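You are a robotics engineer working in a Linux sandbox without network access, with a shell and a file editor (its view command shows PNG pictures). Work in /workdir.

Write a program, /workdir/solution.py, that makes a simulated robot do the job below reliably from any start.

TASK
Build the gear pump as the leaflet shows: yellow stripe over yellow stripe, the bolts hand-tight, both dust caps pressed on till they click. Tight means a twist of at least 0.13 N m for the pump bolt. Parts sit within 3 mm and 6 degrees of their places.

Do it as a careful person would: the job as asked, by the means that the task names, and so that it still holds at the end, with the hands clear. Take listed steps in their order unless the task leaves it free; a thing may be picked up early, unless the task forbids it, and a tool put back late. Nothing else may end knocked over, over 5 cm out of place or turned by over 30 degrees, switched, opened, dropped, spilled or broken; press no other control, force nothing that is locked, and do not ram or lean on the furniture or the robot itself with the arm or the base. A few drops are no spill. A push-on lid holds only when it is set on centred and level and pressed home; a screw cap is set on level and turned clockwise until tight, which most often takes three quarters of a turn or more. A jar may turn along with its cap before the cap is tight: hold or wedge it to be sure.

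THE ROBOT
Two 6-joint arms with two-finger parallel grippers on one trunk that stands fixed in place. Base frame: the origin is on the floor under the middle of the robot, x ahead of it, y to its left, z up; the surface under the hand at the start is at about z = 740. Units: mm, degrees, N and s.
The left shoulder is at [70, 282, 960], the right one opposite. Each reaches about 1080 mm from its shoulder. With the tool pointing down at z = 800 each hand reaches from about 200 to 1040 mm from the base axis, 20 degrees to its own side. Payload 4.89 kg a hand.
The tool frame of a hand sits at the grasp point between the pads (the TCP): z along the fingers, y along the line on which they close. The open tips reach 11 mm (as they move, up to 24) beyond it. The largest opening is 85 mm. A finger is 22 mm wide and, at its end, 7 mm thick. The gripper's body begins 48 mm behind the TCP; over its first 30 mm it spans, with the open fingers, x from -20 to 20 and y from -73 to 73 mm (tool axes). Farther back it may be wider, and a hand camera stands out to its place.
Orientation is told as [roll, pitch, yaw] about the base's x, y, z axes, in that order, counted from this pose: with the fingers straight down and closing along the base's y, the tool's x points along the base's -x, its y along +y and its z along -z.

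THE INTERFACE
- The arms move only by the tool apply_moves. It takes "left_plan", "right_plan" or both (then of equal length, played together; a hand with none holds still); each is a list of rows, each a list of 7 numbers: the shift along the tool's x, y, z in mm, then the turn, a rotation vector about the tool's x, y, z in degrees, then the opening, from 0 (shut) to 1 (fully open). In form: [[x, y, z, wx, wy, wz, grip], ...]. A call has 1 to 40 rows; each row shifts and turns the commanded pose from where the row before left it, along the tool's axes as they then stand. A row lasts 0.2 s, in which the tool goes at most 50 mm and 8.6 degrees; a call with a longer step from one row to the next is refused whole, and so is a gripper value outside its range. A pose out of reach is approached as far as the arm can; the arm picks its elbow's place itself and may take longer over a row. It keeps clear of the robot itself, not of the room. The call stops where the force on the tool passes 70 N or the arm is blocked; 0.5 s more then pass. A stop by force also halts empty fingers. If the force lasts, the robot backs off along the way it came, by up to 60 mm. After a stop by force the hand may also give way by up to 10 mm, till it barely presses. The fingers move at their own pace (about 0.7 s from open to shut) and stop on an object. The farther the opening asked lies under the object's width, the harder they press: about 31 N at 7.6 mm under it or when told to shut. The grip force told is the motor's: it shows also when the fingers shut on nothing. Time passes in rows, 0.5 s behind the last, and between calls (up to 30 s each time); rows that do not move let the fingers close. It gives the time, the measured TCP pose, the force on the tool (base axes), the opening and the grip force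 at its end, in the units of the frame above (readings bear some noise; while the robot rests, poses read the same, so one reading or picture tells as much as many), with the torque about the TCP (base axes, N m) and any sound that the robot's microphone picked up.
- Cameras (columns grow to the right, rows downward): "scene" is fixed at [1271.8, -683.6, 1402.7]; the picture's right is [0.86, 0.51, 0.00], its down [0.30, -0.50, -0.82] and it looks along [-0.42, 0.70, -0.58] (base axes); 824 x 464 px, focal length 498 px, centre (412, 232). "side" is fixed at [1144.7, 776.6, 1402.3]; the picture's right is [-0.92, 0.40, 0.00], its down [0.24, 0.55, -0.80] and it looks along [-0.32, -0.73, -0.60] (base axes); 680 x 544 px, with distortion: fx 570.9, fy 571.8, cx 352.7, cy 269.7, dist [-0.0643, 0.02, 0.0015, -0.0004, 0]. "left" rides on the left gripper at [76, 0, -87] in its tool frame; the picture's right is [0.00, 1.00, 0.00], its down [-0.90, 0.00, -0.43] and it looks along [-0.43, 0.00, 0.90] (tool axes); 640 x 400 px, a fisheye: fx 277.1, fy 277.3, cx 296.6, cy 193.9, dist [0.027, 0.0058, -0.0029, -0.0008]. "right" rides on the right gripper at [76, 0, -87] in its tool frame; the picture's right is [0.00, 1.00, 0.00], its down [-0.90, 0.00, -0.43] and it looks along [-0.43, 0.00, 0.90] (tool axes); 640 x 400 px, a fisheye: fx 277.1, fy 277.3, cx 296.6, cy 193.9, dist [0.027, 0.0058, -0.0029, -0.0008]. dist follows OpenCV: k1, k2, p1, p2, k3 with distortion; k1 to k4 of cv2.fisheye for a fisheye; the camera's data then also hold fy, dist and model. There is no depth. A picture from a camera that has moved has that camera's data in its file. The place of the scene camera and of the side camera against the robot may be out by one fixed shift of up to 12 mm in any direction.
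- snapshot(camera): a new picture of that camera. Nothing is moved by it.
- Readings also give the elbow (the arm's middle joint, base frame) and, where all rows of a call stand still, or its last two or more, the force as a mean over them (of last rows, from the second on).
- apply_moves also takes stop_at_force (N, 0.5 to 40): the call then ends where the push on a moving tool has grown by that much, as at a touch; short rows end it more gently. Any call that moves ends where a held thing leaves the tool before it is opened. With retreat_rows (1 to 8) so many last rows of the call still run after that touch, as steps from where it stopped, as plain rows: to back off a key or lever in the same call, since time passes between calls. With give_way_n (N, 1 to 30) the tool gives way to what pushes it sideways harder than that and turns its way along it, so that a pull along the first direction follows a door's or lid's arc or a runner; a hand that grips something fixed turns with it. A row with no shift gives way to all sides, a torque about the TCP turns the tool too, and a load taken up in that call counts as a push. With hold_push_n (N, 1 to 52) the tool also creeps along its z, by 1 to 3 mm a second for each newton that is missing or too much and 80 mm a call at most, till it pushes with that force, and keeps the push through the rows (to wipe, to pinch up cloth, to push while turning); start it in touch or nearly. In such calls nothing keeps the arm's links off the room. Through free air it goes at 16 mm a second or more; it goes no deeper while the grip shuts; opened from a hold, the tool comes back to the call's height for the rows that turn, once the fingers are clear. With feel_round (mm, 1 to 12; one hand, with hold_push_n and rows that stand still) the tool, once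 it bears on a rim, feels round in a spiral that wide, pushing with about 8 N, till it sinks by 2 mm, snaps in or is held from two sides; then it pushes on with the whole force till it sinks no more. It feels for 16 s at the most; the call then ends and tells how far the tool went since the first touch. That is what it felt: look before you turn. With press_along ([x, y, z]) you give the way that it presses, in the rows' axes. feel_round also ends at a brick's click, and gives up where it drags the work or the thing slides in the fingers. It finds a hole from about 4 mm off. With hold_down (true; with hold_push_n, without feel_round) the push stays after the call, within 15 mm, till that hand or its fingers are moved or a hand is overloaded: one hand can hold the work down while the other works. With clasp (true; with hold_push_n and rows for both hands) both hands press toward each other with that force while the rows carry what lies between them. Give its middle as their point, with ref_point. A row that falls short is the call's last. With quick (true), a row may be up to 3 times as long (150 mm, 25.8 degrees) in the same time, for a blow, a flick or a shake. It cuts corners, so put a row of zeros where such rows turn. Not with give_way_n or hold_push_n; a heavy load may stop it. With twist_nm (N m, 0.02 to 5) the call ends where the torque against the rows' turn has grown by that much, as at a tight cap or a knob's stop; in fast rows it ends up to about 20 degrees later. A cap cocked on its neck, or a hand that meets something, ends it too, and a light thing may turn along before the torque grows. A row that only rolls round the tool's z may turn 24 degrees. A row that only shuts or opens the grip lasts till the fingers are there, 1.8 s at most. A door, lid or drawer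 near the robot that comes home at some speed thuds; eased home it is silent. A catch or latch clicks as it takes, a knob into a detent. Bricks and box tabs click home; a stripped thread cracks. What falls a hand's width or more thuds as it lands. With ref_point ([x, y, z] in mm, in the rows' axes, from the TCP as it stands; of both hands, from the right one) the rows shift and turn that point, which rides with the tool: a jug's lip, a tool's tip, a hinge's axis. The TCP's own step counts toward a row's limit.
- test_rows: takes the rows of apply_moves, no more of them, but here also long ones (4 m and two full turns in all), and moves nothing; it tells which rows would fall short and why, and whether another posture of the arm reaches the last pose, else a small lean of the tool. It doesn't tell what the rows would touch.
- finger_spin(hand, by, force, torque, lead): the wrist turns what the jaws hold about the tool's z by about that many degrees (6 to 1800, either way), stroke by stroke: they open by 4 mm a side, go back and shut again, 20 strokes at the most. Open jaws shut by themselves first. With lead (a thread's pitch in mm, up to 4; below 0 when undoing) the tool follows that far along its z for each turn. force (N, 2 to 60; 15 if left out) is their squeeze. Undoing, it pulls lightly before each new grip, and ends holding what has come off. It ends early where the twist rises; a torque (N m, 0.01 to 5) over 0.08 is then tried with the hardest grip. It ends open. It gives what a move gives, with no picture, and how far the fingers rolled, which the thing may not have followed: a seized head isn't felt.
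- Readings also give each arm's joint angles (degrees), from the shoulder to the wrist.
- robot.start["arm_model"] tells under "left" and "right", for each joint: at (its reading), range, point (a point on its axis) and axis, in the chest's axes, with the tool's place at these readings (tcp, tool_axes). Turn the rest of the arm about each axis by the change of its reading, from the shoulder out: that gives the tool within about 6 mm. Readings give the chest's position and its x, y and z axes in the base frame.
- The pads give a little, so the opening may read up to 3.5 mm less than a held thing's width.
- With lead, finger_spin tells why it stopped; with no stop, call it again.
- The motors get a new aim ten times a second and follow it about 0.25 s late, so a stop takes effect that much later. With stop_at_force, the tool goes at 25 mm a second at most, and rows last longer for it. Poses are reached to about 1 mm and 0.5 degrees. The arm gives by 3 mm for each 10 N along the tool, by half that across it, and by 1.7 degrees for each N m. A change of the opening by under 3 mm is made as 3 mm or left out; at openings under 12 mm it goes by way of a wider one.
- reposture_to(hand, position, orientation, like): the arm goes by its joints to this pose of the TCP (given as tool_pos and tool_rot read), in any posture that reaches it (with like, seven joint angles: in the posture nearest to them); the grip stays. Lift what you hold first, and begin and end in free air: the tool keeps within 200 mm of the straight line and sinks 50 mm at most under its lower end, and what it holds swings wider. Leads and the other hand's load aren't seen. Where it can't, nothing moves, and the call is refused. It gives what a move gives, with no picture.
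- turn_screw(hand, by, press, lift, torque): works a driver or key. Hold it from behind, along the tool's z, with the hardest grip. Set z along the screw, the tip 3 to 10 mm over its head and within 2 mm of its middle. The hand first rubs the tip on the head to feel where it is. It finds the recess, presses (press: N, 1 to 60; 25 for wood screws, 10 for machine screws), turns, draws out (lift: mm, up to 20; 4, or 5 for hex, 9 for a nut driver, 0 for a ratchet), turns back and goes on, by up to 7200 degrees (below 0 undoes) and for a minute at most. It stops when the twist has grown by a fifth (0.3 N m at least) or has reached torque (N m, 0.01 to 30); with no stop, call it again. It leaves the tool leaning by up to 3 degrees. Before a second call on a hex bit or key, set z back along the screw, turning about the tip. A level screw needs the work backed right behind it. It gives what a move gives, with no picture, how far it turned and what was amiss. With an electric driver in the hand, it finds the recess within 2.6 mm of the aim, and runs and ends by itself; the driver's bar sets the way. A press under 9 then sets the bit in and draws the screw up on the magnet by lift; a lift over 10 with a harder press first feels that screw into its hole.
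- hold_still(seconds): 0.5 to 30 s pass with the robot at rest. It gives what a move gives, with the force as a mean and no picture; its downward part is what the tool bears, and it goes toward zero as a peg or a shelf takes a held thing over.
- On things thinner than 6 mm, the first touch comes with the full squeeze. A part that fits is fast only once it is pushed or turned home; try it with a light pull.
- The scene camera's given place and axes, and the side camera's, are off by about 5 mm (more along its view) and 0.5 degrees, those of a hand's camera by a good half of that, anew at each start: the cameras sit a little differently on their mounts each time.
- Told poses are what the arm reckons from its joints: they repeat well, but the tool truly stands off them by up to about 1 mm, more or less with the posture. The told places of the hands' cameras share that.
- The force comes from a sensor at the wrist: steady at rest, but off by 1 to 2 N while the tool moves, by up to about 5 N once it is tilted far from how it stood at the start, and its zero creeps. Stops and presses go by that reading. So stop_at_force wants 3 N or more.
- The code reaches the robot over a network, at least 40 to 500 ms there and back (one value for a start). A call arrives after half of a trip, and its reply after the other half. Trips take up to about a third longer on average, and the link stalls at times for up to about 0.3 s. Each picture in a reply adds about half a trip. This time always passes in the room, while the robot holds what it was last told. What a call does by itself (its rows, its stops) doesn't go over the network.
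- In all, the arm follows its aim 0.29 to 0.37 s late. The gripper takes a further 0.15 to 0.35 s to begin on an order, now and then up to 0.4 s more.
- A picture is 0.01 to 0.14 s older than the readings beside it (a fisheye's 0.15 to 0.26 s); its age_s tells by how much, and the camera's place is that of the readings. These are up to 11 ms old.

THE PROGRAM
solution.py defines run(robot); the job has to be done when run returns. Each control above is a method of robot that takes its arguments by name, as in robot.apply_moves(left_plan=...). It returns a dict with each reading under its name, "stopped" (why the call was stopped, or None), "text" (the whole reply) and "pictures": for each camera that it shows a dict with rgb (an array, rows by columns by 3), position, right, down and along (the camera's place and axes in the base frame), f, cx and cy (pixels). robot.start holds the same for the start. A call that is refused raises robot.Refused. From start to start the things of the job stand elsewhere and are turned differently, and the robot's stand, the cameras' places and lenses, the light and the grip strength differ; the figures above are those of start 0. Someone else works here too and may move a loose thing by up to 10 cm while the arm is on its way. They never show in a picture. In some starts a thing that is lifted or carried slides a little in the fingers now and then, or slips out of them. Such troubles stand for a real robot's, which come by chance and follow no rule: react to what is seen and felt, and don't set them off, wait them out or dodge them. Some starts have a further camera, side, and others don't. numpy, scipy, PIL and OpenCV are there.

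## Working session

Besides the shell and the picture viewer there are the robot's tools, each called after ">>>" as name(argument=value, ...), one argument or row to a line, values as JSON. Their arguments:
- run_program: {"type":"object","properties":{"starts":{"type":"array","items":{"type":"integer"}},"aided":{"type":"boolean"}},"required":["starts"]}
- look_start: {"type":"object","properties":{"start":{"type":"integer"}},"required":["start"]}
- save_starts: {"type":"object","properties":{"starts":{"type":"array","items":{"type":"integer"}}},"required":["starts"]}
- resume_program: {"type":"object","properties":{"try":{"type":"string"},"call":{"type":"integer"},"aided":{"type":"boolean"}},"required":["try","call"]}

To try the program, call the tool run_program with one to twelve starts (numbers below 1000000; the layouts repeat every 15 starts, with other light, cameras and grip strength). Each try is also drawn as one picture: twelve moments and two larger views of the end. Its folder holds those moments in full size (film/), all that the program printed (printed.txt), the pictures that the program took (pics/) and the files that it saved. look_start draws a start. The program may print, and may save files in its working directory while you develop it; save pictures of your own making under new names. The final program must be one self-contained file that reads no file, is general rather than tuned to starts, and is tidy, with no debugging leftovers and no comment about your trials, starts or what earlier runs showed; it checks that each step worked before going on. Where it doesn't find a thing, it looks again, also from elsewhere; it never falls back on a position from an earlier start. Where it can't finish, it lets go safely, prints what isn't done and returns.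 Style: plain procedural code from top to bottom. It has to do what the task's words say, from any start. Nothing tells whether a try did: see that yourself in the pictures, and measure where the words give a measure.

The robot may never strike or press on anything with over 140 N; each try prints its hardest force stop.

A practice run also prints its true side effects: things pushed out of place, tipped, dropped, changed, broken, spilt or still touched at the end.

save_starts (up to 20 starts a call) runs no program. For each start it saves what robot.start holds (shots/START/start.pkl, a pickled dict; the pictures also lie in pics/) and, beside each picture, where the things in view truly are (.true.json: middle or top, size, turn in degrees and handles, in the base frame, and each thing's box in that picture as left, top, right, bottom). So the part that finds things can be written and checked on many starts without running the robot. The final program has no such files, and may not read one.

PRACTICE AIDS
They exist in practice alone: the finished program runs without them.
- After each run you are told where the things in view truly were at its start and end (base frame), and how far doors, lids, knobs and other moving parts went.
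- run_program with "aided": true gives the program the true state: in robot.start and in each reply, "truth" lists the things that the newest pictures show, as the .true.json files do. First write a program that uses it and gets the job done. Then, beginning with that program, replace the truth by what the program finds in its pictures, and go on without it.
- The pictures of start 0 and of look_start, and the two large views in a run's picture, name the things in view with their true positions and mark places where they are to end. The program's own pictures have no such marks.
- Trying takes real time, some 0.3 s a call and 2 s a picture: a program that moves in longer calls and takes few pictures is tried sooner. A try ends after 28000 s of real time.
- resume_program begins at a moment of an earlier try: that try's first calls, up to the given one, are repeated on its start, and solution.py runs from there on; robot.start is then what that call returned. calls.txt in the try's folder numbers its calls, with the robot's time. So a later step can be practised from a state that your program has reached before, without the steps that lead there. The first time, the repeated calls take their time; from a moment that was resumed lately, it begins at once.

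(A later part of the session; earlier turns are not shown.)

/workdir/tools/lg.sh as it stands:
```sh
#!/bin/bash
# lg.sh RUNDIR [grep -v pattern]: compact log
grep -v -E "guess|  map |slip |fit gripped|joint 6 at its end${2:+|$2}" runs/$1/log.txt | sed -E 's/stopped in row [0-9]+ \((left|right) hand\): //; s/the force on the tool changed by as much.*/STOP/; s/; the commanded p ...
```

>>> run_program(
  starts=[60,61,62,63,64,65,66,67,68,69,70,73],
  aided=true,
)

```text
start 60: the program ran to its end; ended at 2545 s after 1191 calls; force stops 0; side effects: none; picture: runs/033_start60/film.png
truly, at the start (base frame, mm): bronze bushing middle [739.0, -76.0, 750.0], turned -115.0 degrees; bronze bushing middle [863.0, -404.0, 750.0], turned 4.0 degrees; bronze bushing middle [977.0, -184.0, 750.0], turned 53.0 degrees; bronze bushing middle [686.0, -258.0, 750.0], turned 57.0 degrees; dowel pin middle [750.0, -181.0, 799.0], turned 90.0 degrees; dowel pin middle [750.0, -141.0, 799.0], turned 90.0 degrees; drive gear middle [740.0, 52.0, 790.0], turned 132.0 degrees; idler gear middle [750.0, -231.0, 813.0], turned 90.0 degrees; wear plate middle [841.0, -287.0, 753.0], turned 89.0 degrees; gear housing middle [950.0, 172.0, 751.0], turned 123.0 degrees; pump cover middle [940.0, 342.0, 761.0], turned 95.0 degrees; blue dust cap middle [628.0, 307.0, 749.0], turned -109.0 degrees; red dust cap middle [758.0, -11.0, 749.0], turned -148.0 degrees; pump bolt middle [680.0, 208.0, 747.0], turned -177.0 degrees; pump bolt middle [852.0, 315.0, 747.0], turned -1.0 degrees; pump bolt middle [971.0, 54.0, 747.0], turned -9.0 degrees
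truly, at the end (base frame, mm): bronze bushing middle [860.0, -15.0, 800.0], turned 70.0 degrees; bronze bushing middle [860.0, 15.0, 800.0], turned 21.0 degrees; bronze bushing middle [860.0, -15.0, 842.0], turned 83.0 degrees; bronze bushing middle [860.0, 15.0, 842.0], turned 115.0 degrees; dowel pin middle [860.0, -46.0, 815.0], turned -82.0 degrees; dowel pin middle [697.0, -688.0, 744.0], turned -109.0 degrees; drive gear middle [860.0, -15.0, 804.0], turned 128.0 degrees; idler gear middle [860.0, 15.0, 823.0], turned 69.0 degrees; wear plate middle [860.0, 0.0, 806.0], turned 90.0 degrees; gear housing middle [861.0, 0.0, 821.0], turned 90.0 degrees; pump cover middle [860.0, 0.0, 854.0], turned 90.0 degrees; blue dust cap middle [845.0, 0.0, 870.0], turned 51.0 degrees; red dust cap middle [875.0, 0.0, 870.0], turned -43.0 degrees; pump bolt middle [879.0, -42.0, 840.0], turned 105.0 degrees; pump bolt middle [879.0, 42.0, 840.0], turned 51.0 degrees; pump bolt middle [1085.0, 56.0, 748.0], turned 120.0 degrees
Trouble: the arm was stopped on its way
Trouble: the arm was stopped on its way
Trouble: operands could not be broadcast together with shapes (3,) (2,) 
Trouble: operands could not be broadcast together with shapes (3,) (2,) 
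Trouble: the arm was stopped on its way
Trouble: the arm was stopped on its way
Trouble: the arm was stopped on its way
Trouble: the arm was stopped on its way
Trouble: the arm was stopped on its way
Trouble: the arm was stopped on its way
Trouble: the cover could not be set down
Trouble: the cover could not be set down
Trouble: the arm was stopped on its way
Trouble: the arm was stopped on its way
Trouble: no grip on the bolt
Trouble: no grip on the bolt
Trouble: the arm was stopped on its way
The pump is built.

start 61: the program ran to its end; ended at 3435 s after 1865 calls; force stops 0; side effects: gp bush2 on the floor; picture: runs/033_start61/film.png
truly, at the start (base frame, mm): bronze bushing middle [714.0, -25.0, 750.0], turned -63.0 degrees; bronze bushing middle [675.0, -264.0, 750.0], turned -144.0 degrees; bronze bushing middle [971.0, -20.0, 750.0], turned 151.0 degrees; bronze bushing middle [669.0, -82.0, 750.0], turned -86.0 degrees; dowel pin middle [750.0, -181.0, 799.0], turned 90.0 degrees; dowel pin middle [750.0, -141.0, 799.0], turned 90.0 degrees; drive gear middle [911.0, -225.0, 790.0], turned -85.0 degrees; idler gear middle [750.0, -231.0, 813.0], turned 90.0 degrees; wear plate middle [838.0, -290.0, 753.0], turned 90.0 degrees; gear housing middle [1087.0, 161.0, 751.0], turned -118.0 degrees; pump cover middle [963.0, 398.0, 761.0], turned 0.0 degrees; blue dust cap middle [702.0, 229.0, 749.0], turned 68.0 degrees; red dust cap middle [678.0, 186.0, 749.0], turned -62.0 degrees; pump bolt middle [794.0, -45.0, 747.0], turned -177.0 degrees; pump bolt middle [995.0, 43.0, 747.0], turned 132.0 degrees; pump bolt middle [647.0, 271.0, 747.0], turned 156.0 degrees
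truly, at the end (base frame, mm): bronze bushing middle [647.0, 4.0, 750.0], turned -118.0 degrees; bronze bushing middle [860.0, 15.0, 800.0], turned 138.0 degrees; bronze bushing middle [1339.0, -1090.0, 10.0], turned 68.0 degrees; bronze bushing middle [860.0, -15.0, 800.0], turned -171.0 degrees; dowel pin middle [860.0, 46.0, 815.0], turned -38.0 degrees; dowel pin middle [860.0, -46.0, 815.0], turned -125.0 degrees; drive gear middle [860.0, -15.0, 804.0], turned -58.0 degrees; idler gear middle [860.0, 15.0, 823.0], turned -106.0 degrees; wear plate middle [860.0, -1.0, 806.0], turned 90.0 degrees; gear housing middle [860.0, 0.0, 821.0], turned 90.0 degrees; pump cover middle [860.0, 0.0, 854.0], turned 90.0 degrees; blue dust cap middle [889.0, 9.0, 759.0], turned 70.0 degrees; red dust cap middle [621.0, 202.0, 749.0], turned 65.0 degrees; pump bolt middle [1085.0, -76.0, 748.0], turned 122.0 degrees; pump bolt middle [879.0, 42.0, 840.0], turned 45.0 degrees; pump bolt middle [879.0, -42.0, 840.0], turned 141.0 degrees
Trouble: the arm was stopped on its way
Trouble: the arm was stopped on its way
Trouble: the arm was stopped on its way
Trouble: the arm was stopped on its way
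Trouble: the arm was stopped on its way
Trouble: the arm was stopped on its way
Trouble: operands could not be broadcast together with shapes (3,) (2,) 
Trouble: operands could not be broadcast together with shapes (3,) (2,) 
Trouble: operands could not be broadcast together with shapes (3,) (2,) 
Trouble: operands could not be broadcast together with shapes (3,) (2,) 
Trouble: the arm was stopped on its way
Trouble: the arm was stopped on its way
Trouble: the arm was stopped on its way
Trouble: the arm was stopped on its way
Trouble: no grip on the bolt
Trouble: no grip on the bolt
Trouble: the arm was stopped on its way
Trouble: the arm was stopped on its way
Trouble: operands could not be broadcast together with shapes (3,) (2,) 
Trouble: operands could not be broadcast together with shapes (3,) (2,) 
The pump is built.

start 62: the program ran to its end; ended at 1336 s after 705 calls; force stops 0; side effects: gp drive on the floor; picture: runs/033_start62/film.png
truly, at the start (base frame, mm): bronze bushing middle [662.0, -75.0, 750.0], turned 160.0 degrees; bronze bushing middle [952.0, -58.0, 750.0], turned -50.0 degrees; bronze bushing middle [653.0, 231.0, 750.0], turned -148.0 degrees; bronze bushing middle [848.0, 49.0, 750.0], turned -133.0 degrees; dowel pin middle [950.0, 81.0, 799.0], turned -90.0 degrees; dowel pin middle [950.0, 41.0, 799.0], turned -90.0 degrees; drive gear middle [710.0, 338.0, 790.0], turned 172.0 degrees; idler gear middle [950.0, 131.0, 813.0], turned -90.0 degrees; wear plate middle [863.0, 196.0, 753.0], turned -89.0 degrees; gear housing middle [684.0, -244.0, 751.0], turned 122.0 degrees; pump cover middle [1009.0, -453.0, 761.0], turned 117.0 degrees; blue dust cap middle [859.0, -333.0, 749.0], turned -137.0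 degrees; red dust cap middle [797.0, -326.0, 749.0], turned 92.0 degrees; pump bolt middle [871.0, -1.0, 747.0], turned 91.0 degrees; pump bolt middle [821.0, -260.0, 747.0], turned -94.0 degrees; pump bolt middle [791.0, -418.0, 747.0], turned 174.0 degrees
truly, at the end (base frame, mm): bronze bushing middle [840.0, -115.0, 800.0], turned -110.0 degrees; bronze bushing middle [952.0, -58.0, 750.0], turned -50.0 degrees; bronze bushing middle [840.0, -85.0, 800.0], turned -173.0 degrees; bronze bushing middle [848.0, 49.0, 750.0], turned -133.0 degrees; dowel pin middle [840.0, -54.0, 815.0], turned -56.0 degrees; dowel pin middle [893.0, 29.0, 744.0], turned -66.0 degrees; drive gear middle [195.0, 184.0, 16.0], turned 34.0 degrees; idler gear middle [841.0, -116.0, 823.0], turned -32.0 degrees; wear plate middle [840.0, -99.0, 806.0], turned -90.0 degrees; gear housing middle [684.0, -244.0, 751.0], turned 122.0 degrees; pump cover middle [1009.0, -453.0, 761.0], turned 117.0 degrees; blue dust cap middle [859.0, -333.0, 749.0], turned -137.0 degrees; red dust cap middle [797.0, -326.0, 749.0], turned 92.0 degrees; pump bolt middle [669.0, 125.0, 748.0], turned -179.0 degrees; pump bolt middle [821.0, -260.0, 747.0], turned -94.0 degrees; pump bolt middle [791.0, -418.0, 747.0], turned 174.0 degrees
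Trouble: the arm was stopped on its way
Trouble: the arm was stopped on its way
Trouble: the arm was stopped on its way
Trouble: the fingers missed the dowel
Trouble: the fingers missed the dowel
Trouble: the arm was stopped on its way
Trouble: the arm was stopped on its way
Trouble: the arm was stopped on its way
Trouble: operands could not be broadcast together with shapes (3,) (2,) 
Trouble: operands could not be broadcast together with shapes (3,) (2,) 
Stopped: too many attempts at the drive gear
Not done: drive gear, housing, bushing, bushing, cover, bolt, bolt, bolt, bolt, red cap, blue cap

start 63: the program ran to its end; ended at 1335 s after 606 calls; force stops 0; side effects: none; picture: runs/033_start63/film.png
truly, at the start (base frame, mm): bronze bushing middle [852.0, -271.0, 750.0], turned 69.0 degrees; bronze bushing middle [1103.0, -200.0, 750.0], turned 123.0 degrees; bronze bushing middle [804.0, -29.0, 750.0], turned -103.0 degrees; bronze bushing middle [676.0, -105.0, 750.0], turned 165.0 degrees; dowel pin middle [750.0, -81.0, 799.0], turned 90.0 degrees; dowel pin middle [750.0, -41.0, 799.0], turned 90.0 degrees; drive gear middle [896.0, -51.0, 790.0], turned 72.0 degrees; idler gear middle [750.0, -131.0, 813.0], turned 90.0 degrees; wear plate middle [838.0, -186.0, 753.0], turned 96.0 degrees; gear housing middle [1035.0, 166.0, 751.0], turned 63.0 degrees; pump cover middle [970.0, 506.0, 761.0], turned -46.0 degrees; blue dust cap middle [836.0, 273.0, 749.0], turned 51.0 degrees; red dust cap middle [720.0, 290.0, 749.0], turned 103.0 degrees; pump bolt middle [750.0, 123.0, 747.0], turned -165.0 degrees; pump bolt middle [769.0, 208.0, 747.0], turned 71.0 degrees; pump bolt middle [724.0, 30.0, 747.0], turned -93.0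 degrees
truly, at the end (base frame, mm): bronze bushing middle [787.0, -60.0, 750.0], turned -30.0 degrees; bronze bushing middle [1103.0, -200.0, 750.0], turned 123.0 degrees; bronze bushing middle [860.0, 115.0, 800.0], turned 129.0 degrees; bronze bushing middle [860.0, 85.0, 800.0], turned -164.0 degrees; dowel pin middle [860.0, 54.0, 815.0], turned 99.0 degrees; dowel pin middle [860.0, 146.0, 815.0], turned -29.0 degrees; drive gear middle [941.0, -28.0, 758.0], turned 88.0 degrees; idler gear middle [860.0, 116.0, 823.0], turned 98.0 degrees; wear plate middle [860.0, 100.0, 806.0], turned 90.0 degrees; gear housing middle [1035.0, 166.0, 751.0], turned 63.0 degrees; pump cover middle [970.0, 506.0, 761.0], turned -46.0 degrees; blue dust cap middle [836.0, 273.0, 749.0], turned 51.0 degrees; red dust cap middle [720.0, 290.0, 749.0], turned 103.0 degrees; pump bolt middle [750.0, 123.0, 747.0], turned -165.0 degrees; pump bolt middle [769.0, 208.0, 747.0], turned 71.0 degrees; pump bolt middle [724.0, 30.0, 747.0], turned -93.0 degrees
Trouble: the arm was stopped on its way
Trouble: the arm was stopped on its way
Trouble: the arm was stopped on its way
Trouble: the arm was stopped on its way
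Trouble: the hand is caught
Trouble: the hand is caught
Trouble: the hand is caught
Trouble: the fingers missed the drive gear
Trouble: the fingers missed the drive gear
Stopped: too many attempts at the drive gear
Not done: drive gear, housing, bushing, bushing, cover, bolt, bolt, bolt, bolt, red cap, blue cap

start 64: the program ran to its end; ended at 4660 s after 2157 calls; force stops 0; side effects: none; picture: runs/033_start64/film.png
truly, at the start (base frame, mm): bronze bushing middle [907.0, 105.0, 750.0], turned -91.0 degrees; bronze bushing middle [1033.0, 229.0, 750.0], turned 85.0 degrees; bronze bushing middle [940.0, 361.0, 750.0], turned 32.0 degrees; bronze bushing middle [780.0, 269.0, 750.0], turned -116.0 degrees; dowel pin middle [950.0, 181.0, 799.0], turned -90.0 degrees; dowel pin middle [950.0, 141.0, 799.0], turned -90.0 degrees; drive gear middle [818.0, 156.0, 790.0], turned 70.0 degrees; idler gear middle [950.0, 231.0, 813.0], turned -90.0 degrees; wear plate middle [865.0, 296.0, 753.0], turned -85.0 degrees; gear housing middle [739.0, -197.0, 751.0], turned -31.0 degrees; pump cover middle [1062.0, -323.0, 761.0], turned -90.0 degrees; blue dust cap middle [775.0, -290.0, 749.0], turned -84.0 degrees; red dust cap middle [751.0, -46.0, 749.0], turned 179.0 degrees; pump bolt middle [838.0, -154.0, 747.0], turned 24.0 degrees; pump bolt middle [988.0, 33.0, 747.0], turned 12.0 degrees; pump bolt middle [792.0, -388.0, 747.0], turned -98.0 degrees
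truly, at the end (base frame, mm): 
Trouble: the arm was stopped on its way
Trouble: the arm was stopped on its way
Trouble: the arm was stopped on its way
Trouble: operands could not be broadcast together with shapes (3,) (2,) 
Trouble: operands could not be broadcast together with shapes (3,) (2,) 
Trouble: the arm was stopped on its way
Trouble: the arm was stopped on its way
Trouble: the arm was stopped on its way
Trouble: the arm was stopped on its way
Trouble: the hand is caught
Trouble: the arm was stopped on its way
Trouble: the arm was stopped on its way
Trouble: the arm was stopped on its way
Trouble: the arm was stopped on its way
Trouble: the arm was stopped on its way
Trouble: the arm was stopped on its way
Trouble: the arm was stopped on its way
Trouble: the arm was stopped on its way
The pump is built.

start 65: the program ran to its end; ended at 1276 s after 553 calls; force stops 0; side effects: none; picture: runs/033_start65/film.png
truly, at the start (base frame, mm): bronze bushing middle [707.0, 182.0, 750.0], turned -150.0 degrees; bronze bushing middle [719.0, 229.0, 750.0], turned 76.0 degrees; bronze bushing middle [1045.0, 178.0, 750.0], turned 108.0 degrees; bronze bushing middle [888.0, 295.0, 750.0], turned 32.0 degrees; dowel pin middle [950.0, 281.0, 799.0], turned -90.0 degrees; dowel pin middle [950.0, 241.0, 799.0], turned -90.0 degrees; drive gear middle [762.0, 292.0, 790.0], turned -165.0 degrees; idler gear middle [950.0, 331.0, 813.0], turned -90.0 degrees; wear plate middle [862.0, 390.0, 753.0], turned -90.0 degrees; gear housing middle [827.0, -92.0, 751.0], turned 36.0 degrees; pump cover middle [1119.0, -302.0, 761.0], turned -157.0 degrees; blue dust cap middle [664.0, -93.0, 749.0], turned -21.0 degrees; red dust cap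 middle [848.0, -196.0, 749.0], turned -21.0 degrees; pump bolt middle [841.0, 196.0, 752.0], turned 142.0 degrees; pump bolt middle [924.0, 164.0, 747.0], turned 49.0 degrees; pump bolt middle [706.0, -5.0, 748.0], turned 59.0 degrees
truly, at the end (base frame, mm): bronze bushing middle [840.0, 85.0, 800.0], turned -25.0 degrees; bronze bushing middle [840.0, 115.0, 800.0], turned 37.0 degrees; bronze bushing middle [1045.0, 178.0, 750.0], turned 108.0 degrees; bronze bushing middle [888.0, 295.0, 750.0], turned 32.0 degrees; dowel pin middle [840.0, 54.0, 815.0], turned -99.0 degrees; dowel pin middle [840.0, 147.0, 815.0], turned -43.0 degrees; drive gear middle [762.0, 292.0, 790.0], turned -165.0 degrees; idler gear middle [950.0, 331.0, 813.0], turned -90.0 degrees; wear plate middle [842.0, 164.0, 801.0], turned -105.0 degrees; gear housing middle [827.0, -92.0, 751.0], turned 36.0 degrees; pump cover middle [1119.0, -302.0, 761.0], turned -157.0 degrees; blue dust cap middle [664.0, -93.0, 749.0], turned -21.0 degrees; red dust cap middle [848.0, -196.0, 749.0], turned -21.0 degrees; pump bolt middle [841.0, 196.0, 752.0], turned 142.0 degrees; pump bolt middle [924.0, 164.0, 747.0], turned 49.0 degrees; pump bolt middle [706.0, -5.0, 748.0], turned 59.0 degrees
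Trouble: the arm was stopped on its way
Trouble: the arm was stopped on its way
Trouble: the arm was stopped on its way
Trouble: the arm was stopped on its way
Trouble: operands could not be broadcast together with shapes (3,) (2,) 
Trouble: operands could not be broadcast together with shapes (3,) (2,) 
Stopped: too many attempts at the wear plate
Not done: wear plate, idler gear, drive gear, housing, bushing, bushing, cover, bolt, bolt, bolt, bolt, red cap, blue cap

start 66: the program ran to its end; ended at 1646 s after 734 calls; force stops 0; side effects: none; picture: runs/033_start66/film.png
truly, at the start (base frame, mm): bronze bushing middle [611.0, -270.0, 750.0], turned 121.0 degrees; bronze bushing middle [935.0, -238.0, 750.0], turned -169.0 degrees; bronze bushing middle [686.0, -256.0, 750.0], turned -173.0 degrees; bronze bushing middle [742.0, -68.0, 750.0], turned -171.0 degrees; dowel pin middle [750.0, -181.0, 799.0], turned 90.0 degrees; dowel pin middle [750.0, -141.0, 799.0], turned 90.0 degrees; drive gear middle [698.0, -149.0, 790.0], turned 71.0 degrees; idler gear middle [750.0, -231.0, 813.0], turned 90.0 degrees; wear plate middle [838.0, -290.0, 753.0], turned 90.0 degrees; gear housing middle [1053.0, -93.0, 751.0], turned -27.0 degrees; pump cover middle [865.0, 383.0, 761.0], turned 80.0 degrees; blue dust cap middle [732.0, -24.0, 749.0], turned 123.0 degrees; red dust cap middle [716.0, 240.0, 749.0], turned -109.0 degrees; pump bolt middle [940.0, 97.0, 747.0], turned -156.0 degrees; pump bolt middle [686.0, 50.0, 747.0], turned 169.0 degrees; pump bolt middle [1025.0, 252.0, 747.0], turned 53.0 degrees
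truly, at the end (base frame, mm): bronze bushing middle [638.0, -161.0, 750.0], turned 69.0 degrees; bronze bushing middle [885.0, -15.0, 812.0], turned -150.0 degrees; bronze bushing middle [860.0, 15.0, 800.0], turned 96.0 degrees; bronze bushing middle [860.0, -16.0, 800.0], turned -137.0 degrees; dowel pin middle [860.0, -46.0, 815.0], turned 16.0 degrees; dowel pin middle [848.0, -97.0, 744.0], turned 76.0 degrees; drive gear middle [698.0, -149.0, 790.0], turned 71.0 degrees; idler gear middle [750.0, -231.0, 813.0], turned 90.0 degrees; wear plate middle [949.0, -155.0, 766.0], turned 89.0 degrees; gear housing middle [961.0, -147.0, 751.0], turned -26.0 degrees; pump cover middle [865.0, 383.0, 761.0], turned 80.0 degrees; blue dust cap middle [732.0, -24.0, 749.0], turned 123.0 degrees; red dust cap middle [716.0, 240.0, 749.0], turned -109.0 degrees; pump bolt middle [940.0, 97.0, 747.0], turned -156.0 degrees; pump bolt middle [686.0, 50.0, 747.0], turned 169.0 degrees; pump bolt middle [1025.0, 252.0, 747.0], turned 53.0 degrees
Trouble: the arm was stopped on its way
Trouble: the arm was stopped on its way
Trouble: the bushing sits wrongly
Trouble: the arm was stopped on its way
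Trouble: the fingers missed the dowel
Trouble: the fingers missed the dowel
Trouble: the arm was stopped on its way
Trouble: the wear plate does not go in
Trouble: the wear plate does not go in
Stopped: too many attempts at the wear plate
Not done: wear plate, idler gear, drive gear, housing, bushing, bushing, cover, bolt, bolt, bolt, bolt, red cap, blue cap

start 67: the program ran to its end; ended at 1442 s after 660 calls; force stops 0; side effects: none; picture: runs/033_start67/film.png
truly, at the start (base frame, mm): bronze bushing middle [658.0, -216.0, 750.0], turned -32.0 degrees; bronze bushing middle [752.0, -165.0, 750.0], turned -18.0 degrees; bronze bushing middle [691.0, -162.0, 750.0], turned 4.0 degrees; bronze bushing middle [863.0, -234.0, 750.0], turned 175.0 degrees; dowel pin middle [750.0, -281.0, 799.0], turned 90.0 degrees; dowel pin middle [750.0, -241.0, 799.0], turned 90.0 degrees; drive gear middle [917.0, -184.0, 790.0], turned 29.0 degrees; idler gear middle [750.0, -331.0, 813.0], turned 90.0 degrees; wear plate middle [838.0, -389.0, 753.0], turned 86.0 degrees; gear housing middle [981.0, 1.0, 751.0], turned 139.0 degrees; pump cover middle [903.0, 193.0, 761.0], turned -59.0 degrees; blue dust cap middle [925.0, 100.0, 749.0], turned -111.0 degrees; red dust cap middle [688.0, 150.0, 749.0], turned -18.0 degrees; pump bolt middle [938.0, -268.0, 747.0], turned -5.0 degrees; pump bolt middle [782.0, -60.0, 747.0], turned 124.0 degrees; pump bolt middle [689.0, -66.0, 747.0], turned 57.0 degrees
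truly, at the end (base frame, mm): 
Trouble: the arm was stopped on its way
Trouble: the bushing sits wrongly
Trouble: the bushing sits wrongly
Trouble: the arm was stopped on its way
Trouble: the arm was stopped on its way
Trouble: the arm was stopped on its way
Trouble: the wear plate does not go in
Trouble: the wear plate does not go in
Stopped: too many attempts at the wear plate
Not done: wear plate, idler gear, drive gear, housing, bushing, bushing, cover, bolt, bolt, bolt, bolt, red cap, blue cap

start 68: the program ran to its end; ended at 1578 s after 771 calls; force stops 0; side effects: none; picture: runs/033_start68/film.png
truly, at the start (base frame, mm): bronze bushing middle [791.0, -153.0, 750.0], turned 46.0 degrees; bronze bushing middle [689.0, -204.0, 750.0], turned -35.0 degrees; bronze bushing middle [1005.0, -158.0, 750.0], turned -70.0 degrees; bronze bushing middle [604.0, -339.0, 750.0], turned -23.0 degrees; dowel pin middle [750.0, -281.0, 799.0], turned 90.0 degrees; dowel pin middle [750.0, -241.0, 799.0], turned 90.0 degrees; drive gear middle [894.0, -250.0, 790.0], turned -96.0 degrees; idler gear middle [750.0, -331.0, 813.0], turned 90.0 degrees; wear plate middle [838.0, -390.0, 753.0], turned 90.0 degrees; gear housing middle [1008.0, -71.0, 751.0], turned 153.0 degrees; pump cover middle [806.0, 303.0, 761.0], turned 132.0 degrees; blue dust cap middle [879.0, 49.0, 749.0], turned 152.0 degrees; red dust cap middle [719.0, 215.0, 749.0], turned -154.0 degrees; pump bolt middle [768.0, -102.0, 747.0], turned -95.0 degrees; pump bolt middle [876.0, 104.0, 747.0], turned 60.0 degrees; pump bolt middle [705.0, 30.0, 747.0], turned 152.0 degrees
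truly, at the end (base frame, mm): bronze bushing middle [860.0, -115.0, 842.0], turned 84.0 degrees; bronze bushing middle [860.0, -115.0, 800.0], turned -4.0 degrees; bronze bushing middle [860.0, -84.0, 800.0], turned -4.0 degrees; bronze bushing middle [860.0, -84.0, 842.0], turned 75.0 degrees; dowel pin middle [860.0, -146.0, 815.0], turned 76.0 degrees; dowel pin middle [860.0, -54.0, 815.0], turned -19.0 degrees; drive gear middle [860.0, -115.0, 804.0], turned -89.0 degrees; idler gear middle [860.0, -84.0, 823.0], turned 75.0 degrees; wear plate middle [860.0, -99.0, 806.0], turned 90.0 degrees; gear housing middle [860.0, -100.0, 821.0], turned -90.0 degrees; pump cover middle [862.0, 173.0, 769.0], turned 70.0 degrees; blue dust cap middle [879.0, 49.0, 749.0], turned 152.0 degrees; red dust cap middle [719.0, 215.0, 749.0], turned -154.0 degrees; pump bolt middle [633.0, -437.0, 748.0], turned 9.0 degrees; pump bolt middle [870.0, 70.0, 747.0], turned 99.0 degrees; pump bolt middle [705.0, 30.0, 747.0], turned 152.0 degrees
Trouble: the arm was stopped on its way
Trouble: the arm was stopped on its way
Trouble: the arm was stopped on its way
Trouble: the arm was stopped on its way
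Trouble: the arm was stopped on its way
Trouble: the arm was stopped on its way
Trouble: operands could not be broadcast together with shapes (3,) (2,) 
Trouble: operands could not be broadcast together with shapes (3,) (2,) 
Stopped: too many attempts at the cover
Not done: cover, bolt, bolt, bolt, bolt, red cap, blue cap

start 69: the program ran to its end; ended at 1008 s after 505 calls; force stops 0; side effects: none; picture: runs/033_start69/film.png
truly, at the start (base frame, mm): bronze bushing middle [844.0, -91.0, 750.0], turned -172.0 degrees; bronze bushing middle [983.0, -18.0, 750.0], turned 48.0 degrees; bronze bushing middle [599.0, -189.0, 750.0], turned -130.0 degrees; bronze bushing middle [908.0, -103.0, 750.0], turned 59.0 degrees; dowel pin middle [750.0, -131.0, 799.0], turned 90.0 degrees; dowel pin middle [750.0, -91.0, 799.0], turned 90.0 degrees; drive gear middle [851.0, -337.0, 790.0], turned 85.0 degrees; idler gear middle [750.0, -181.0, 813.0], turned 90.0 degrees; wear plate middle [836.0, -232.0, 753.0], turned 94.0 degrees; gear housing middle [986.0, 205.0, 751.0], turned 129.0 degrees; pump cover middle [868.0, 247.0, 761.0], turned -80.0 degrees; blue dust cap middle [699.0, 167.0, 749.0], turned 44.0 degrees; red dust cap middle [707.0, 255.0, 749.0], turned 23.0 degrees; pump bolt middle [878.0, 350.0, 747.0], turned 96.0 degrees; pump bolt middle [681.0, 354.0, 747.0], turned 122.0 degrees; pump bolt middle [994.0, 418.0, 747.0], turned 51.0 degrees
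truly, at the end (base frame, mm): bronze bushing middle [860.0, 35.0, 800.0], turned 34.0 degrees; bronze bushing middle [983.0, -18.0, 750.0], turned 48.0 degrees; bronze bushing middle [839.0, 52.0, 812.0], turned 178.0 degrees; bronze bushing middle [860.0, 65.0, 800.0], turned 59.0 degrees; dowel pin middle [860.0, 4.0, 815.0], turned -111.0 degrees; dowel pin middle [860.0, 96.0, 815.0], turned 155.0 degrees; drive gear middle [851.0, -337.0, 790.0], turned 85.0 degrees; idler gear middle [750.0, -181.0, 813.0], turned 90.0 degrees; wear plate middle [630.0, -237.0, 744.0], turned -157.0 degrees; gear housing middle [986.0, 205.0, 751.0], turned 129.0 degrees; pump cover middle [868.0, 247.0, 761.0], turned -80.0 degrees; blue dust cap middle [699.0, 167.0, 749.0], turned 44.0 degrees; red dust cap middle [707.0, 255.0, 749.0], turned 23.0 degrees; pump bolt middle [878.0, 350.0, 747.0], turned 96.0 degrees; pump bolt middle [681.0, 354.0, 747.0], turned 122.0 degrees; pump bolt middle [994.0, 418.0, 747.0], turned 51.0 degrees
Trouble: the arm was stopped on its way
Trouble: the arm was stopped on its way
Trouble: the arm was stopped on its way
Trouble: the wear plate does not go in
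Trouble: the wear plate does not go in
Trouble: no free way for the arm
Stopped: too many attempts at the wear plate
Not done: wear plate, idler gear, drive gear, housing, bushing, bushing, cover, bolt, bolt, bolt, bolt, red cap, blue cap

start 70: the program ran to its end; ended at 1446 s after 718 calls; force stops 0; side effects: gp drive on the floor; picture: runs/033_start70/film.png
truly, at the start (base frame, mm): bronze bushing middle [587.0, 274.0, 750.0], turned -6.0 degrees; bronze bushing middle [964.0, 185.0, 750.0], turned 91.0 degrees; bronze bushing middle [844.0, 269.0, 750.0], turned 71.0 degrees; bronze bushing middle [646.0, 171.0, 750.0], turned 153.0 degrees; dowel pin middle [950.0, 281.0, 799.0], turned -90.0 degrees; dowel pin middle [950.0, 241.0, 799.0], turned -90.0 degrees; drive gear middle [744.0, 237.0, 790.0], turned -23.0 degrees; idler gear middle [950.0, 331.0, 813.0], turned -90.0 degrees; wear plate middle [862.0, 390.0, 753.0], turned -90.0 degrees; gear housing middle [651.0, -37.0, 751.0], turned 53.0 degrees; pump cover middle [775.0, -218.0, 761.0], turned -36.0 degrees; blue dust cap middle [982.0, 82.0, 749.0], turned -76.0 degrees; red dust cap middle [802.0, -108.0, 749.0], turned 0.0 degrees; pump bolt middle [1015.0, -122.0, 747.0], turned 96.0 degrees; pump bolt middle [1017.0, -361.0, 747.0], turned -73.0 degrees; pump bolt middle [894.0, -244.0, 747.0], turned 40.0 degrees
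truly, at the end (base frame, mm): bronze bushing middle [840.0, 84.0, 800.0], turned -84.0 degrees; bronze bushing middle [964.0, 185.0, 750.0], turned 91.0 degrees; bronze bushing middle [844.0, 269.0, 750.0], turned 71.0 degrees; bronze bushing middle [840.0, 115.0, 800.0], turned -178.0 degrees; dowel pin middle [840.0, 54.0, 815.0], turned -94.0 degrees; dowel pin middle [840.0, 146.0, 815.0], turned 91.0 degrees; drive gear middle [199.0, 504.0, 16.0], turned 93.0 degrees; idler gear middle [840.0, 84.0, 823.0], turned 59.0 degrees; wear plate middle [840.0, 99.0, 806.0], turned -90.0 degrees; gear housing middle [651.0, -37.0, 751.0], turned 53.0 degrees; pump cover middle [775.0, -218.0, 761.0], turned -36.0 degrees; blue dust cap middle [982.0, 82.0, 749.0], turned -76.0 degrees; red dust cap middle [802.0, -108.0, 749.0], turned 0.0 degrees; pump bolt middle [1015.0, -122.0, 747.0], turned 96.0 degrees; pump bolt middle [1017.0, -361.0, 747.0], turned -73.0 degrees; pump bolt middle [894.0, -244.0, 747.0], turned 40.0 degrees
Trouble: the arm was stopped on its way
Trouble: the fingers missed the bushing
Trouble: the arm was stopped on its way
Trouble: the arm was stopped on its way
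Trouble: the arm was stopped on its way
Trouble: the arm was stopped on its way
Trouble: the arm was stopped on its way
Trouble: the arm was stopped on its way
Trouble: operands could not be broadcast together with shapes (3,) (2,) 
Trouble: operands could not be broadcast together with shapes (3,) (2,) 
Stopped: too many attempts at the drive gear
Not done: drive gear, housing, bushing, bushing, cover, bolt, bolt, bolt, bolt, red cap, blue cap

start 73: the program ran to its end; ended at 1239 s after 626 calls; force stops 0; side effects: none; picture: runs/033_start73/film.png
truly, at the start (base frame, mm): bronze bushing middle [774.0, 321.0, 750.0], turned -161.0 degrees; bronze bushing middle [810.0, 244.0, 750.0], turned -59.0 degrees; bronze bushing middle [753.0, 212.0, 750.0], turned 160.0 degrees; bronze bushing middle [706.0, 128.0, 750.0], turned -166.0 degrees; dowel pin middle [950.0, 281.0, 799.0], turned -90.0 degrees; dowel pin middle [950.0, 241.0, 799.0], turned -90.0 degrees; drive gear middle [626.0, 166.0, 790.0], turned 102.0 degrees; idler gear middle [950.0, 331.0, 813.0], turned -90.0 degrees; wear plate middle [864.0, 398.0, 753.0], turned -93.0 degrees; gear housing middle [663.0, 5.0, 751.0], turned 95.0 degrees; pump cover middle [1025.0, -333.0, 761.0], turned -94.0 degrees; blue dust cap middle [735.0, 1.0, 749.0], turned 97.0 degrees; red dust cap middle [759.0, -364.0, 749.0], turned -133.0 degrees; pump bolt middle [822.0, -127.0, 747.0], turned -55.0 degrees; pump bolt middle [829.0, -50.0, 747.0], turned -97.0 degrees; pump bolt middle [864.0, -381.0, 747.0], turned -77.0 degrees
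truly, at the end (base frame, mm): bronze bushing middle [840.0, 115.0, 800.0], turned 179.0 degrees; bronze bushing middle [840.0, 84.0, 800.0], turned 3.0 degrees; bronze bushing middle [828.0, 100.0, 812.0], turned -57.0 degrees; bronze bushing middle [619.0, 351.0, 750.0], turned -119.0 degrees; dowel pin middle [840.0, 54.0, 815.0], turned -139.0 degrees; dowel pin middle [840.0, 146.0, 815.0], turned -31.0 degrees; drive gear middle [626.0, 166.0, 790.0], turned 102.0 degrees; idler gear middle [950.0, 331.0, 813.0], turned -90.0 degrees; wear plate middle [721.0, 326.0, 744.0], turned 90.0 degrees; gear housing middle [663.0, 5.0, 751.0], turned 95.0 degrees; pump cover middle [1025.0, -333.0, 761.0], turned -94.0 degrees; blue dust cap middle [735.0, 1.0, 749.0], turned 97.0 degrees; red dust cap middle [759.0, -364.0, 749.0], turned -133.0 degrees; pump bolt middle [822.0, -127.0, 747.0], turned -55.0 degrees; pump bolt middle [829.0, -50.0, 747.0], turned -97.0 degrees; pump bolt middle [864.0, -381.0, 747.0], turned -77.0 degrees
Trouble: the arm was stopped on its way
Trouble: the arm was stopped on its way
Trouble: the arm was stopped on its way
Trouble: the arm was stopped on its way
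Trouble: the arm was stopped on its way
Trouble: the wear plate does not go in
Trouble: the wear plate does not go in
Stopped: too many attempts at the wear plate
Not done: wear plate, idler gear, drive gear, housing, bushing, bushing, cover, bolt, bolt, bolt, bolt, red cap, blue cap
```

```bash
cd /workdir; cat dev.json; ls runs | tail -13 | tr '\n' ' '; grep -h -A12 CRASH runs/033_start60/log.txt | head -16 | cut -c1-160; for s in 66 67 69 73; do echo "== $s"; W=210 tools/lg.sh 033_start$s "close in|gripped|in hand|felt left|circle|feel_round|!!|calibrated|stripe" | head -32; done
```

```text
{"inject":{"all":0.8}}
032_start53 033_start60 033_start61 033_start62 033_start63 033_start64 033_start65 033_start66 033_start67 033_start68 033_start69 033_start70 033_start73  331    687   TROUBLE operands could not be broadcast together with shapes (3,) (2,)  @ place_part>search_everywhere>all_guesses CRASH Traceback (most recent ca
  File "solution.py", line 2010, in attempt
    return action(*arguments)
  File "solution.py", line 2042, in place_part
    elif not search_everywhere(step[0]):
             ~~~~~~~~~~~~~~~~~^^^^^^^^^
  File "solution.py", line 1248, in search_everywhere
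    return confirm(all_guesses(kind, views, middle, world["bench"][1] - middle))
                   ~~~~~~~~~~~^^^^^^^^^^^^^^^^^^^^^^^^^^^^^^^^^^^^^^^^^^^^^^^^^
  File "solution.py", line 1186, in all_guesses
    if (abs(middle_of(guess) - middle)[:2] < reach).all() and not ruled_out(guess)]
            ~~~~~~~~~~~~~~~~~^~~~~~~~
ValueError: operands could not be broadcast together with shapes (3,) (2,) 
--
 401    816   TROUBLE operands could not be broadcast together with shapes (3,) (2,)  @ place_part>search_everywhere>all_guesses CRASH Traceback (most recent ca
  File "solution.py", line 2010, in attempt
== 66
 105 202 STEP -1 bushing cpu 28
 105 202 plan housing [1054.59 -93.64 751.] upright drag right tilt 39 cost 4.7 [-95.26 -55. 0.]
 110 244 shove: moved 2.2 0.0 true [1053. -93. 751.]
 133 295 found housing upright 740.0 [960.29 -147.5 751.] axis [-0. 0. 1.] merit 0.77 share 0.94 False true [960. -148. 751.]
 134 308 STEP 0 bushing cpu 70
 134 308 plan bushing [612.49 -270.65 750.] upright fit left tilt 20 cost 1.8 [860.46 -15.39 790.69]
 149 345 INJECT [662.5 -139.16 836.49]
 150 346 TROUBLE the arm was stopped on its way @ place_part>move_part>fit>travel
 170 388 found bushing lying 740.0 [638.04 -161.47 750.] axis [0.94 -0.34 -0.] merit 0.49 share 0.72 False true [638. -161. 750.]
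 170 388 plan bushing [742.71 -68.22 750.] upright fit left tilt 10 cost 1.4 [860.46 -15.39 790.69]
 192 437 touch left over -0.5
 193 439 STEP 1 bushing cpu 85
 193 439 plan bushing [686.97 -255.81 750.] upright fit left tilt 10 cost 2.5 [860.47 15.61 790.69]
 206 468 INJECT [860.72 16.17 816.49]
 207 470 TROUBLE the arm was stopped on its way @ place_part>move_part>fit>travel
 227 503 found bushing lying 802.6862405483089 [859.85 15.68 812.69] axis [-0. 1. -0.] merit 0.22 share 0.56 False true [862. 15. 808.]
 227 503 plan bushing [936.34 -238.48 750.] upright fit right tilt 20 cost 3.5 [860.62 15.64 788.9]
 308 751 touch left over 7.1
 310 756 touch left over 8.8
 312 761 touch left over 9.0
 314 766 touch left over 5.7
 315 769 TROUBLE the bushing sits wrongly @ finish_part>finish_part>unseat
 316 770 plan bushing [859.85 15.68 812.69] lying fetch left tilt 60 cost 7.5 upright [795. 450. 740.]
 352 847 found bushing upright 740.0 [799.2 438.11 750.] axis [-0. 0. 1.] merit 0.47 share 0.91 False true [798. 438. 750.]
 352 847 plan bushing [799.2 438.11 750.] upright fit left tilt 10 cost 2.2 [860.47 15.61 790.69]
 373 890 touch left over -0.1
 374 892 STEP 2 dowel cpu 112
 374 892 plan dowel [751.47 -141.41 799.] upright fit right tilt 20 cost 2.1 [860.52 -45.86 788.89]
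 389 928 INJECT [856.65 -98.7 766.94]
 390 930 TROUBLE the arm was stopped on its way @ place_part>move_part>fit>travel
 410 968 found dowel lying 740.0 [820.2 -95.4 743.3] axis [-0.91 0.41 0.02] merit 0.33 share 0.65 False true [820. -95. 744.]
 410 968 plan dowel [751.47 -180.41 799.] upright fit right tilt 10 cost 1.9 [860.52 -45.86 788.89]
== 67
 105 188 STEP -1 bushing cpu 26
 105 188 STEP 0 bushing cpu 36
 105 188 plan bushing [691.47 -160.87 750.] upright fit right tilt 10 cost 1.7 [859.76 -114.89 790.11]
 119 235 INJECT [859.5 -114.46 814.8]
 120 236 TROUBLE the arm was stopped on its way @ place_part>move_part>fit>travel
 140 269 found bushing upright 801.6881788236909 [843.63 -107.07 811.69] axis [-0. 0. 1.] merit 0.32 share 0.88 False true [844. -108. 812.]
 140 269 plan bushing [752.59 -164.82 750.] upright fit right tilt 0 cost 2.1 [859.76 -114.89 790.11]
 163 318 touch right over 6.9
 165 325 touch right over 6.1
 167 330 touch right over 6.8
 169 336 touch right over 4.8
 170 338 TROUBLE the bushing sits wrongly @ finish_part>finish_part>unseat
 171 339 plan bushing [862.81 -233.2 750.] upright fit right tilt 10 cost 2.8 [859.76 -114.89 790.11]
 267 642 touch right over 6.5
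 269 647 touch right over 6.7
 271 652 touch right over 6.7
 273 657 touch right over 5.9
 274 659 TROUBLE the bushing sits wrongly @ finish_part>finish_part>unseat
 275 660 GAVE UP
 275 660 STEP 1 bushing cpu 64
 275 660 plan bushing [658.96 -214.83 750.] upright fit right tilt 20 cost 3.1 [859.82 -83.89 790.11]
 288 684 INJECT [699.49 -113.16 753.76]
 289 686 TROUBLE the arm was stopped on its way @ place_part>move_part>fit>travel
 309 719 found bushing upright 740.0 [784.71 -125.07 750.] axis [-0. -0. 1.] merit 0.37 share 0.82 False true [785. -126. 750.]
 309 719 plan bushing [784.71 -125.07 750.] upright fit right tilt 20 cost 3.5 [859.82 -83.89 790.11]
 331 768 touch right over -0.6
 332 769 STEP 2 dowel cpu 78
 332 769 plan dowel [749.32 -240.37 799.] upright fit right tilt 20 cost 1.9 [859.71 -145.39 790.11]
 345 796 INJECT [789.99 -235.93 812.65]
 346 798 TROUBLE the arm was stopped on its way @ place_part>move_part>fit>travel
 366 833 found dowel lying 740.0 [809.99 -257.17 744.] axis [-0.19 0.98 0.] merit 0.22 share 0.45 False true [750. -241. 799.]
 366 833 plan dowel [750.82 -279.37 799.] upright fit right tilt 20 cost 1.9 [859.71 -145.39 790.11]
== 69
 105 180 STEP -1 bushing cpu 26
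 105 180 STEP 0 bushing cpu 34
 105 180 plan bushing [598.74 -189.34 750.] upright fit right tilt 10 cost 1.8 [860.14 34.18 790.02]
 120 223 INJECT [861.08 33.87 816.01]
 121 224 TROUBLE the arm was stopped on its way @ place_part>move_part>fit>travel
 141 253 found bushing lying 801.4057701448849 [844.18 51.24 811.41] axis [0.05 1. -0.] merit 0.49 share 0.82 False true [844. 52. 812.]
 141 253 plan bushing [843.26 -91.49 750.] upright fit right tilt 20 cost 2.3 [860.14 34.18 790.02]
 162 297 touch right over -0.8
 163 299 STEP 1 bushing cpu 51
 163 299 plan bushing [907.3 -103.23 750.] upright fit right tilt 20 cost 3.3 [860.14 65.18 790.02]
 184 336 touch right over -0.7
 185 338 STEP 2 dowel cpu 55
 185 338 plan dowel [749.17 -91.48 799.] upright fit right tilt 20 cost 1.7 [860.14 3.68 790.02]
 198 361 INJECT [778.85 -87.11 812.44]
 199 362 TROUBLE the arm was stopped on its way @ place_part>move_part>fit>travel
 219 392 found dowel lying 740.0 [879.53 -82.15 744.] axis [-0.99 -0.11 0.] merit 0.33 share 0.63 False true [879. -81. 744.]
 219 392 plan dowel [749.17 -130.48 799.] upright fit right tilt 20 cost 1.7 [860.14 3.68 790.02]
 240 438 touch right over -0.6
 241 440 STEP 3 dowel cpu 67
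 241 440 plan dowel [879.53 -82.15 744.] lying fit left tilt 30 cost 3.0 [859.3 95.23 789.41]
 264 490 touch left over -0.0
 265 492 STEP 4 wear plate cpu 69
 265 492 plan wear plate [835.62 -232.79 753.] upright fetch right tilt 10 cost 9.2 upright [620. -225. 740.]
 280 524 INJECT [619.7 -224.64 752.08]
 281 526 TROUBLE the arm was stopped on its way @ place_part>move_part>fetch>set_down>travel
 301 556 found wear plate upright 740.0 [629.16 -236.31 744.] axis [-0. -0. 1.] merit 0.74 share 0.92 False true [629. -236. 744.]
 301 556 plan wear plate [629.16 -236.31 744.] upright fit left tilt 10 cost 2.0 [859.39 49.23 801.41]
 380 724 TROUBLE the wear plate does not go in @ place_part>move_part>fit
 405 771 found wear plate upright 740.0 [628.52 -236.38 744.] axis [0. -0. 1.] merit 0.80 share 0.98 False true [629. -236. 744.]
 405 771 plan wear plate [628.52 -236.38 744.] upright fit left tilt 0 cost 2.3 [859.39 49.23 801.41]
 483 933 TROUBLE the wear plate does not go in @ place_part>move_part>fit
 502 981 TROUBLE no free way for the arm @ recover>search_near>confirm>looks_at>travel>route_to
== 73
 105 185 STEP -1 bushing cpu 26
 105 185 plan bolt [923.36 126.87 751.26] lying fetch left tilt 8 cost 3.9 lying [601. 342.09 744.6]
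 108 203 plan bolt [906.23 126.97 752.26] lying fetch left tilt 8 cost 5.2 lying [620. 212. 744.6]
 124 245 STEP 0 bushing cpu 65
 124 245 plan bushing [706.59 128.34 750.] upright fit left tilt 0 cost 1.4 [840.18 115.42 789.9]
 137 284 INJECT [839.79 115.85 814.7]
 138 285 TROUBLE the arm was stopped on its way @ place_part>move_part>fit>travel
 158 316 found bushing lying 740.0 [710.56 121.49 750.] axis [0.98 0.17 0.] merit 0.51 share 0.79 False true [710. 121. 750.]
 158 316 plan bushing [774.61 320.96 750.] upright fit left tilt 0 cost 1.4 [840.18 115.42 789.9]
 179 355 touch left over -0.2
 180 356 STEP 1 bushing cpu 82
 180 356 plan bushing [752.91 212.17 750.] upright fit left tilt 10 cost 1.7 [840.09 84.42 789.9]
 193 383 INJECT [835.86 85.81 819.07]
 194 385 TROUBLE the arm was stopped on its way @ place_part>move_part>fit>travel
 214 414 found bushing upright 801.8969147011161 [817.88 91.45 811.9] axis [-0. 0. 1.] merit 0.51 share 0.90 False true [818. 91. 812.]
 214 414 plan bushing [809.78 244.76 750.] upright fit left tilt 20 cost 5.3 [840.09 84.42 789.9]
 235 456 touch left over -0.3
 236 459 STEP 2 dowel cpu 99
 236 459 plan dowel [950.65 240.5 799.] upright fit left tilt 20 cost 1.8 [840.28 145.92 789.9]
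 249 480 INJECT [851.9 190.05 768.5]
 250 481 TROUBLE the arm was stopped on its way @ place_part>move_part>fit>travel
 270 511 found dowel lying 740.0 [826.35 233.58 744.] axis [-0.82 -0.57 0.] merit 0.38 share 0.66 False true [826. 233. 744.]
 270 511 plan dowel [826.35 233.58 744.] lying fit left tilt 15 cost 1.4 [840.28 145.92 789.9]
 292 553 touch left over 0.1
 293 555 STEP 3 dowel cpu 106
 293 555 plan dowel [949.15 281. 799.] upright fit left tilt 10 cost 2.0 [839.99 53.92 789.9]
 306 575 INJECT [956.07 195.41 797.79]
 307 576 TROUBLE the arm was stopped on its way @ place_part>move_part>fit>travel
 327 609 found dowel lying 740.0 [940.63 127.04 744.] axis [-0.14 -0.99 -0.] merit 0.42 share 0.82 False true [941. 127. 744.]
 327 609 plan dowel [940.63 127.04 744.] lying fit left tilt 30 cost 2.6 [839.99 53.92 789.9]
 348 651 touch left over 0.0
 349 652 STEP 4 wear plate cpu 111
```

```bash
cd /workdir; cat > tools/ev.sh <<'E'
#!/bin/bash
# ev.sh RUN FROMCALL TOCALL: events only
W=${W:-190} tools/lg.sh $1 "close in|gripped|in hand|felt left|circle|feel_round|calibrated|stripe|touch|spin|pressed|   cover \[|^ *File|^    |^Value" | awk -v a=${2:-0} -v b=${3:-99999} '$1+0>=a && $1+0<=b && $1+0>0' | sed -E 's/@ place_part>/@/; s/([0-9]\.[0-9])[0-9]+/\1/g'
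E
chmod +x tools/ev.sh; for s in 60 61 62 63 64 65 66 68 70; do echo "== $s: $(grep -c INJECT runs/033_start$s/log.txt) injected"; tools/ev.sh 033_start$s | grep -E "GAVE UP|TROUBLE" | grep -v "stopped on its way @move_part>f[a-z>_]*travel$" | cut -c1-130; done
```

```text
== 60: 11 injected
 402 818 GAVE UP
 797 1708 TROUBLE the cover could not be set down @ recover>set_down
 817 1750 TROUBLE the cover could not be set down @ recover>set_down
1036 2195 TROUBLE no grip on the bolt @move_part
1055 2232 TROUBLE no grip on the bolt @move_part
1056 2235 GAVE UP
== 61: 11 injected
 783 1506 GAVE UP
 923 1721 GAVE UP
1187 2239 TROUBLE no grip on the bolt @move_part
1210 2292 TROUBLE no grip on the bolt @move_part
1211 2296 GAVE UP
1677 3118 GAVE UP
1851 3398 GAVE UP
== 62: 6 injected
 358 700 TROUBLE the fingers missed the dowel @move_part>fetch>pick
 388 757 TROUBLE the fingers missed the dowel @move_part>fetch>pick
 389 760 GAVE UP
 704 1328 GAVE UP
 704 1328 TROUBLE too many attempts at the drive gear @ build>do_step>do_step
== 63: 4 injected
 471 1030 TROUBLE the hand is caught @move_part>fit>pick>draw_back
 472 1033 TROUBLE the hand is caught @ recover>draw_back
 473 1035 TROUBLE the hand is caught @ recover>draw_back
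 572 1253 TROUBLE the fingers missed the drive gear @move_part>fit>pick
 604 1324 TROUBLE the fingers missed the drive gear @move_part>fetch>pick
 605 1329 GAVE UP
 605 1329 TROUBLE too many attempts at the drive gear @ build>do_step>do_step
== 64: 14 injected
 505 1039 GAVE UP
 695 1444 TROUBLE the hand is caught @ recover>draw_back
2156 4653 GAVE UP
== 65: 4 injected
 551 1267 GAVE UP
 551 1267 TROUBLE too many attempts at the wear plate @ build>do_step>do_step
== 66: 4 injected
 315 769 TROUBLE the bushing sits wrongly @ finish_part>finish_part>unseat
 461 1072 TROUBLE the fingers missed the dowel @move_part>fetch>pick
 492 1136 TROUBLE the fingers missed the dowel @move_part>fetch>pick
 493 1139 GAVE UP
 605 1371 TROUBLE the wear plate does not go in @move_part>fit
 708 1590 TROUBLE the wear plate does not go in @move_part>fit
 733 1637 GAVE UP
 733 1637 TROUBLE too many attempts at the wear plate @ build>do_step>do_step
== 68: 6 injected
 769 1570 GAVE UP
 769 1570 TROUBLE too many attempts at the cover @ build>do_step>do_step
== 70: 7 injected
 187 369 TROUBLE the fingers missed the bushing @move_part>fit>pick
 716 1438 GAVE UP
 716 1438 TROUBLE too many attempts at the drive gear @ build>do_step>do_step
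```

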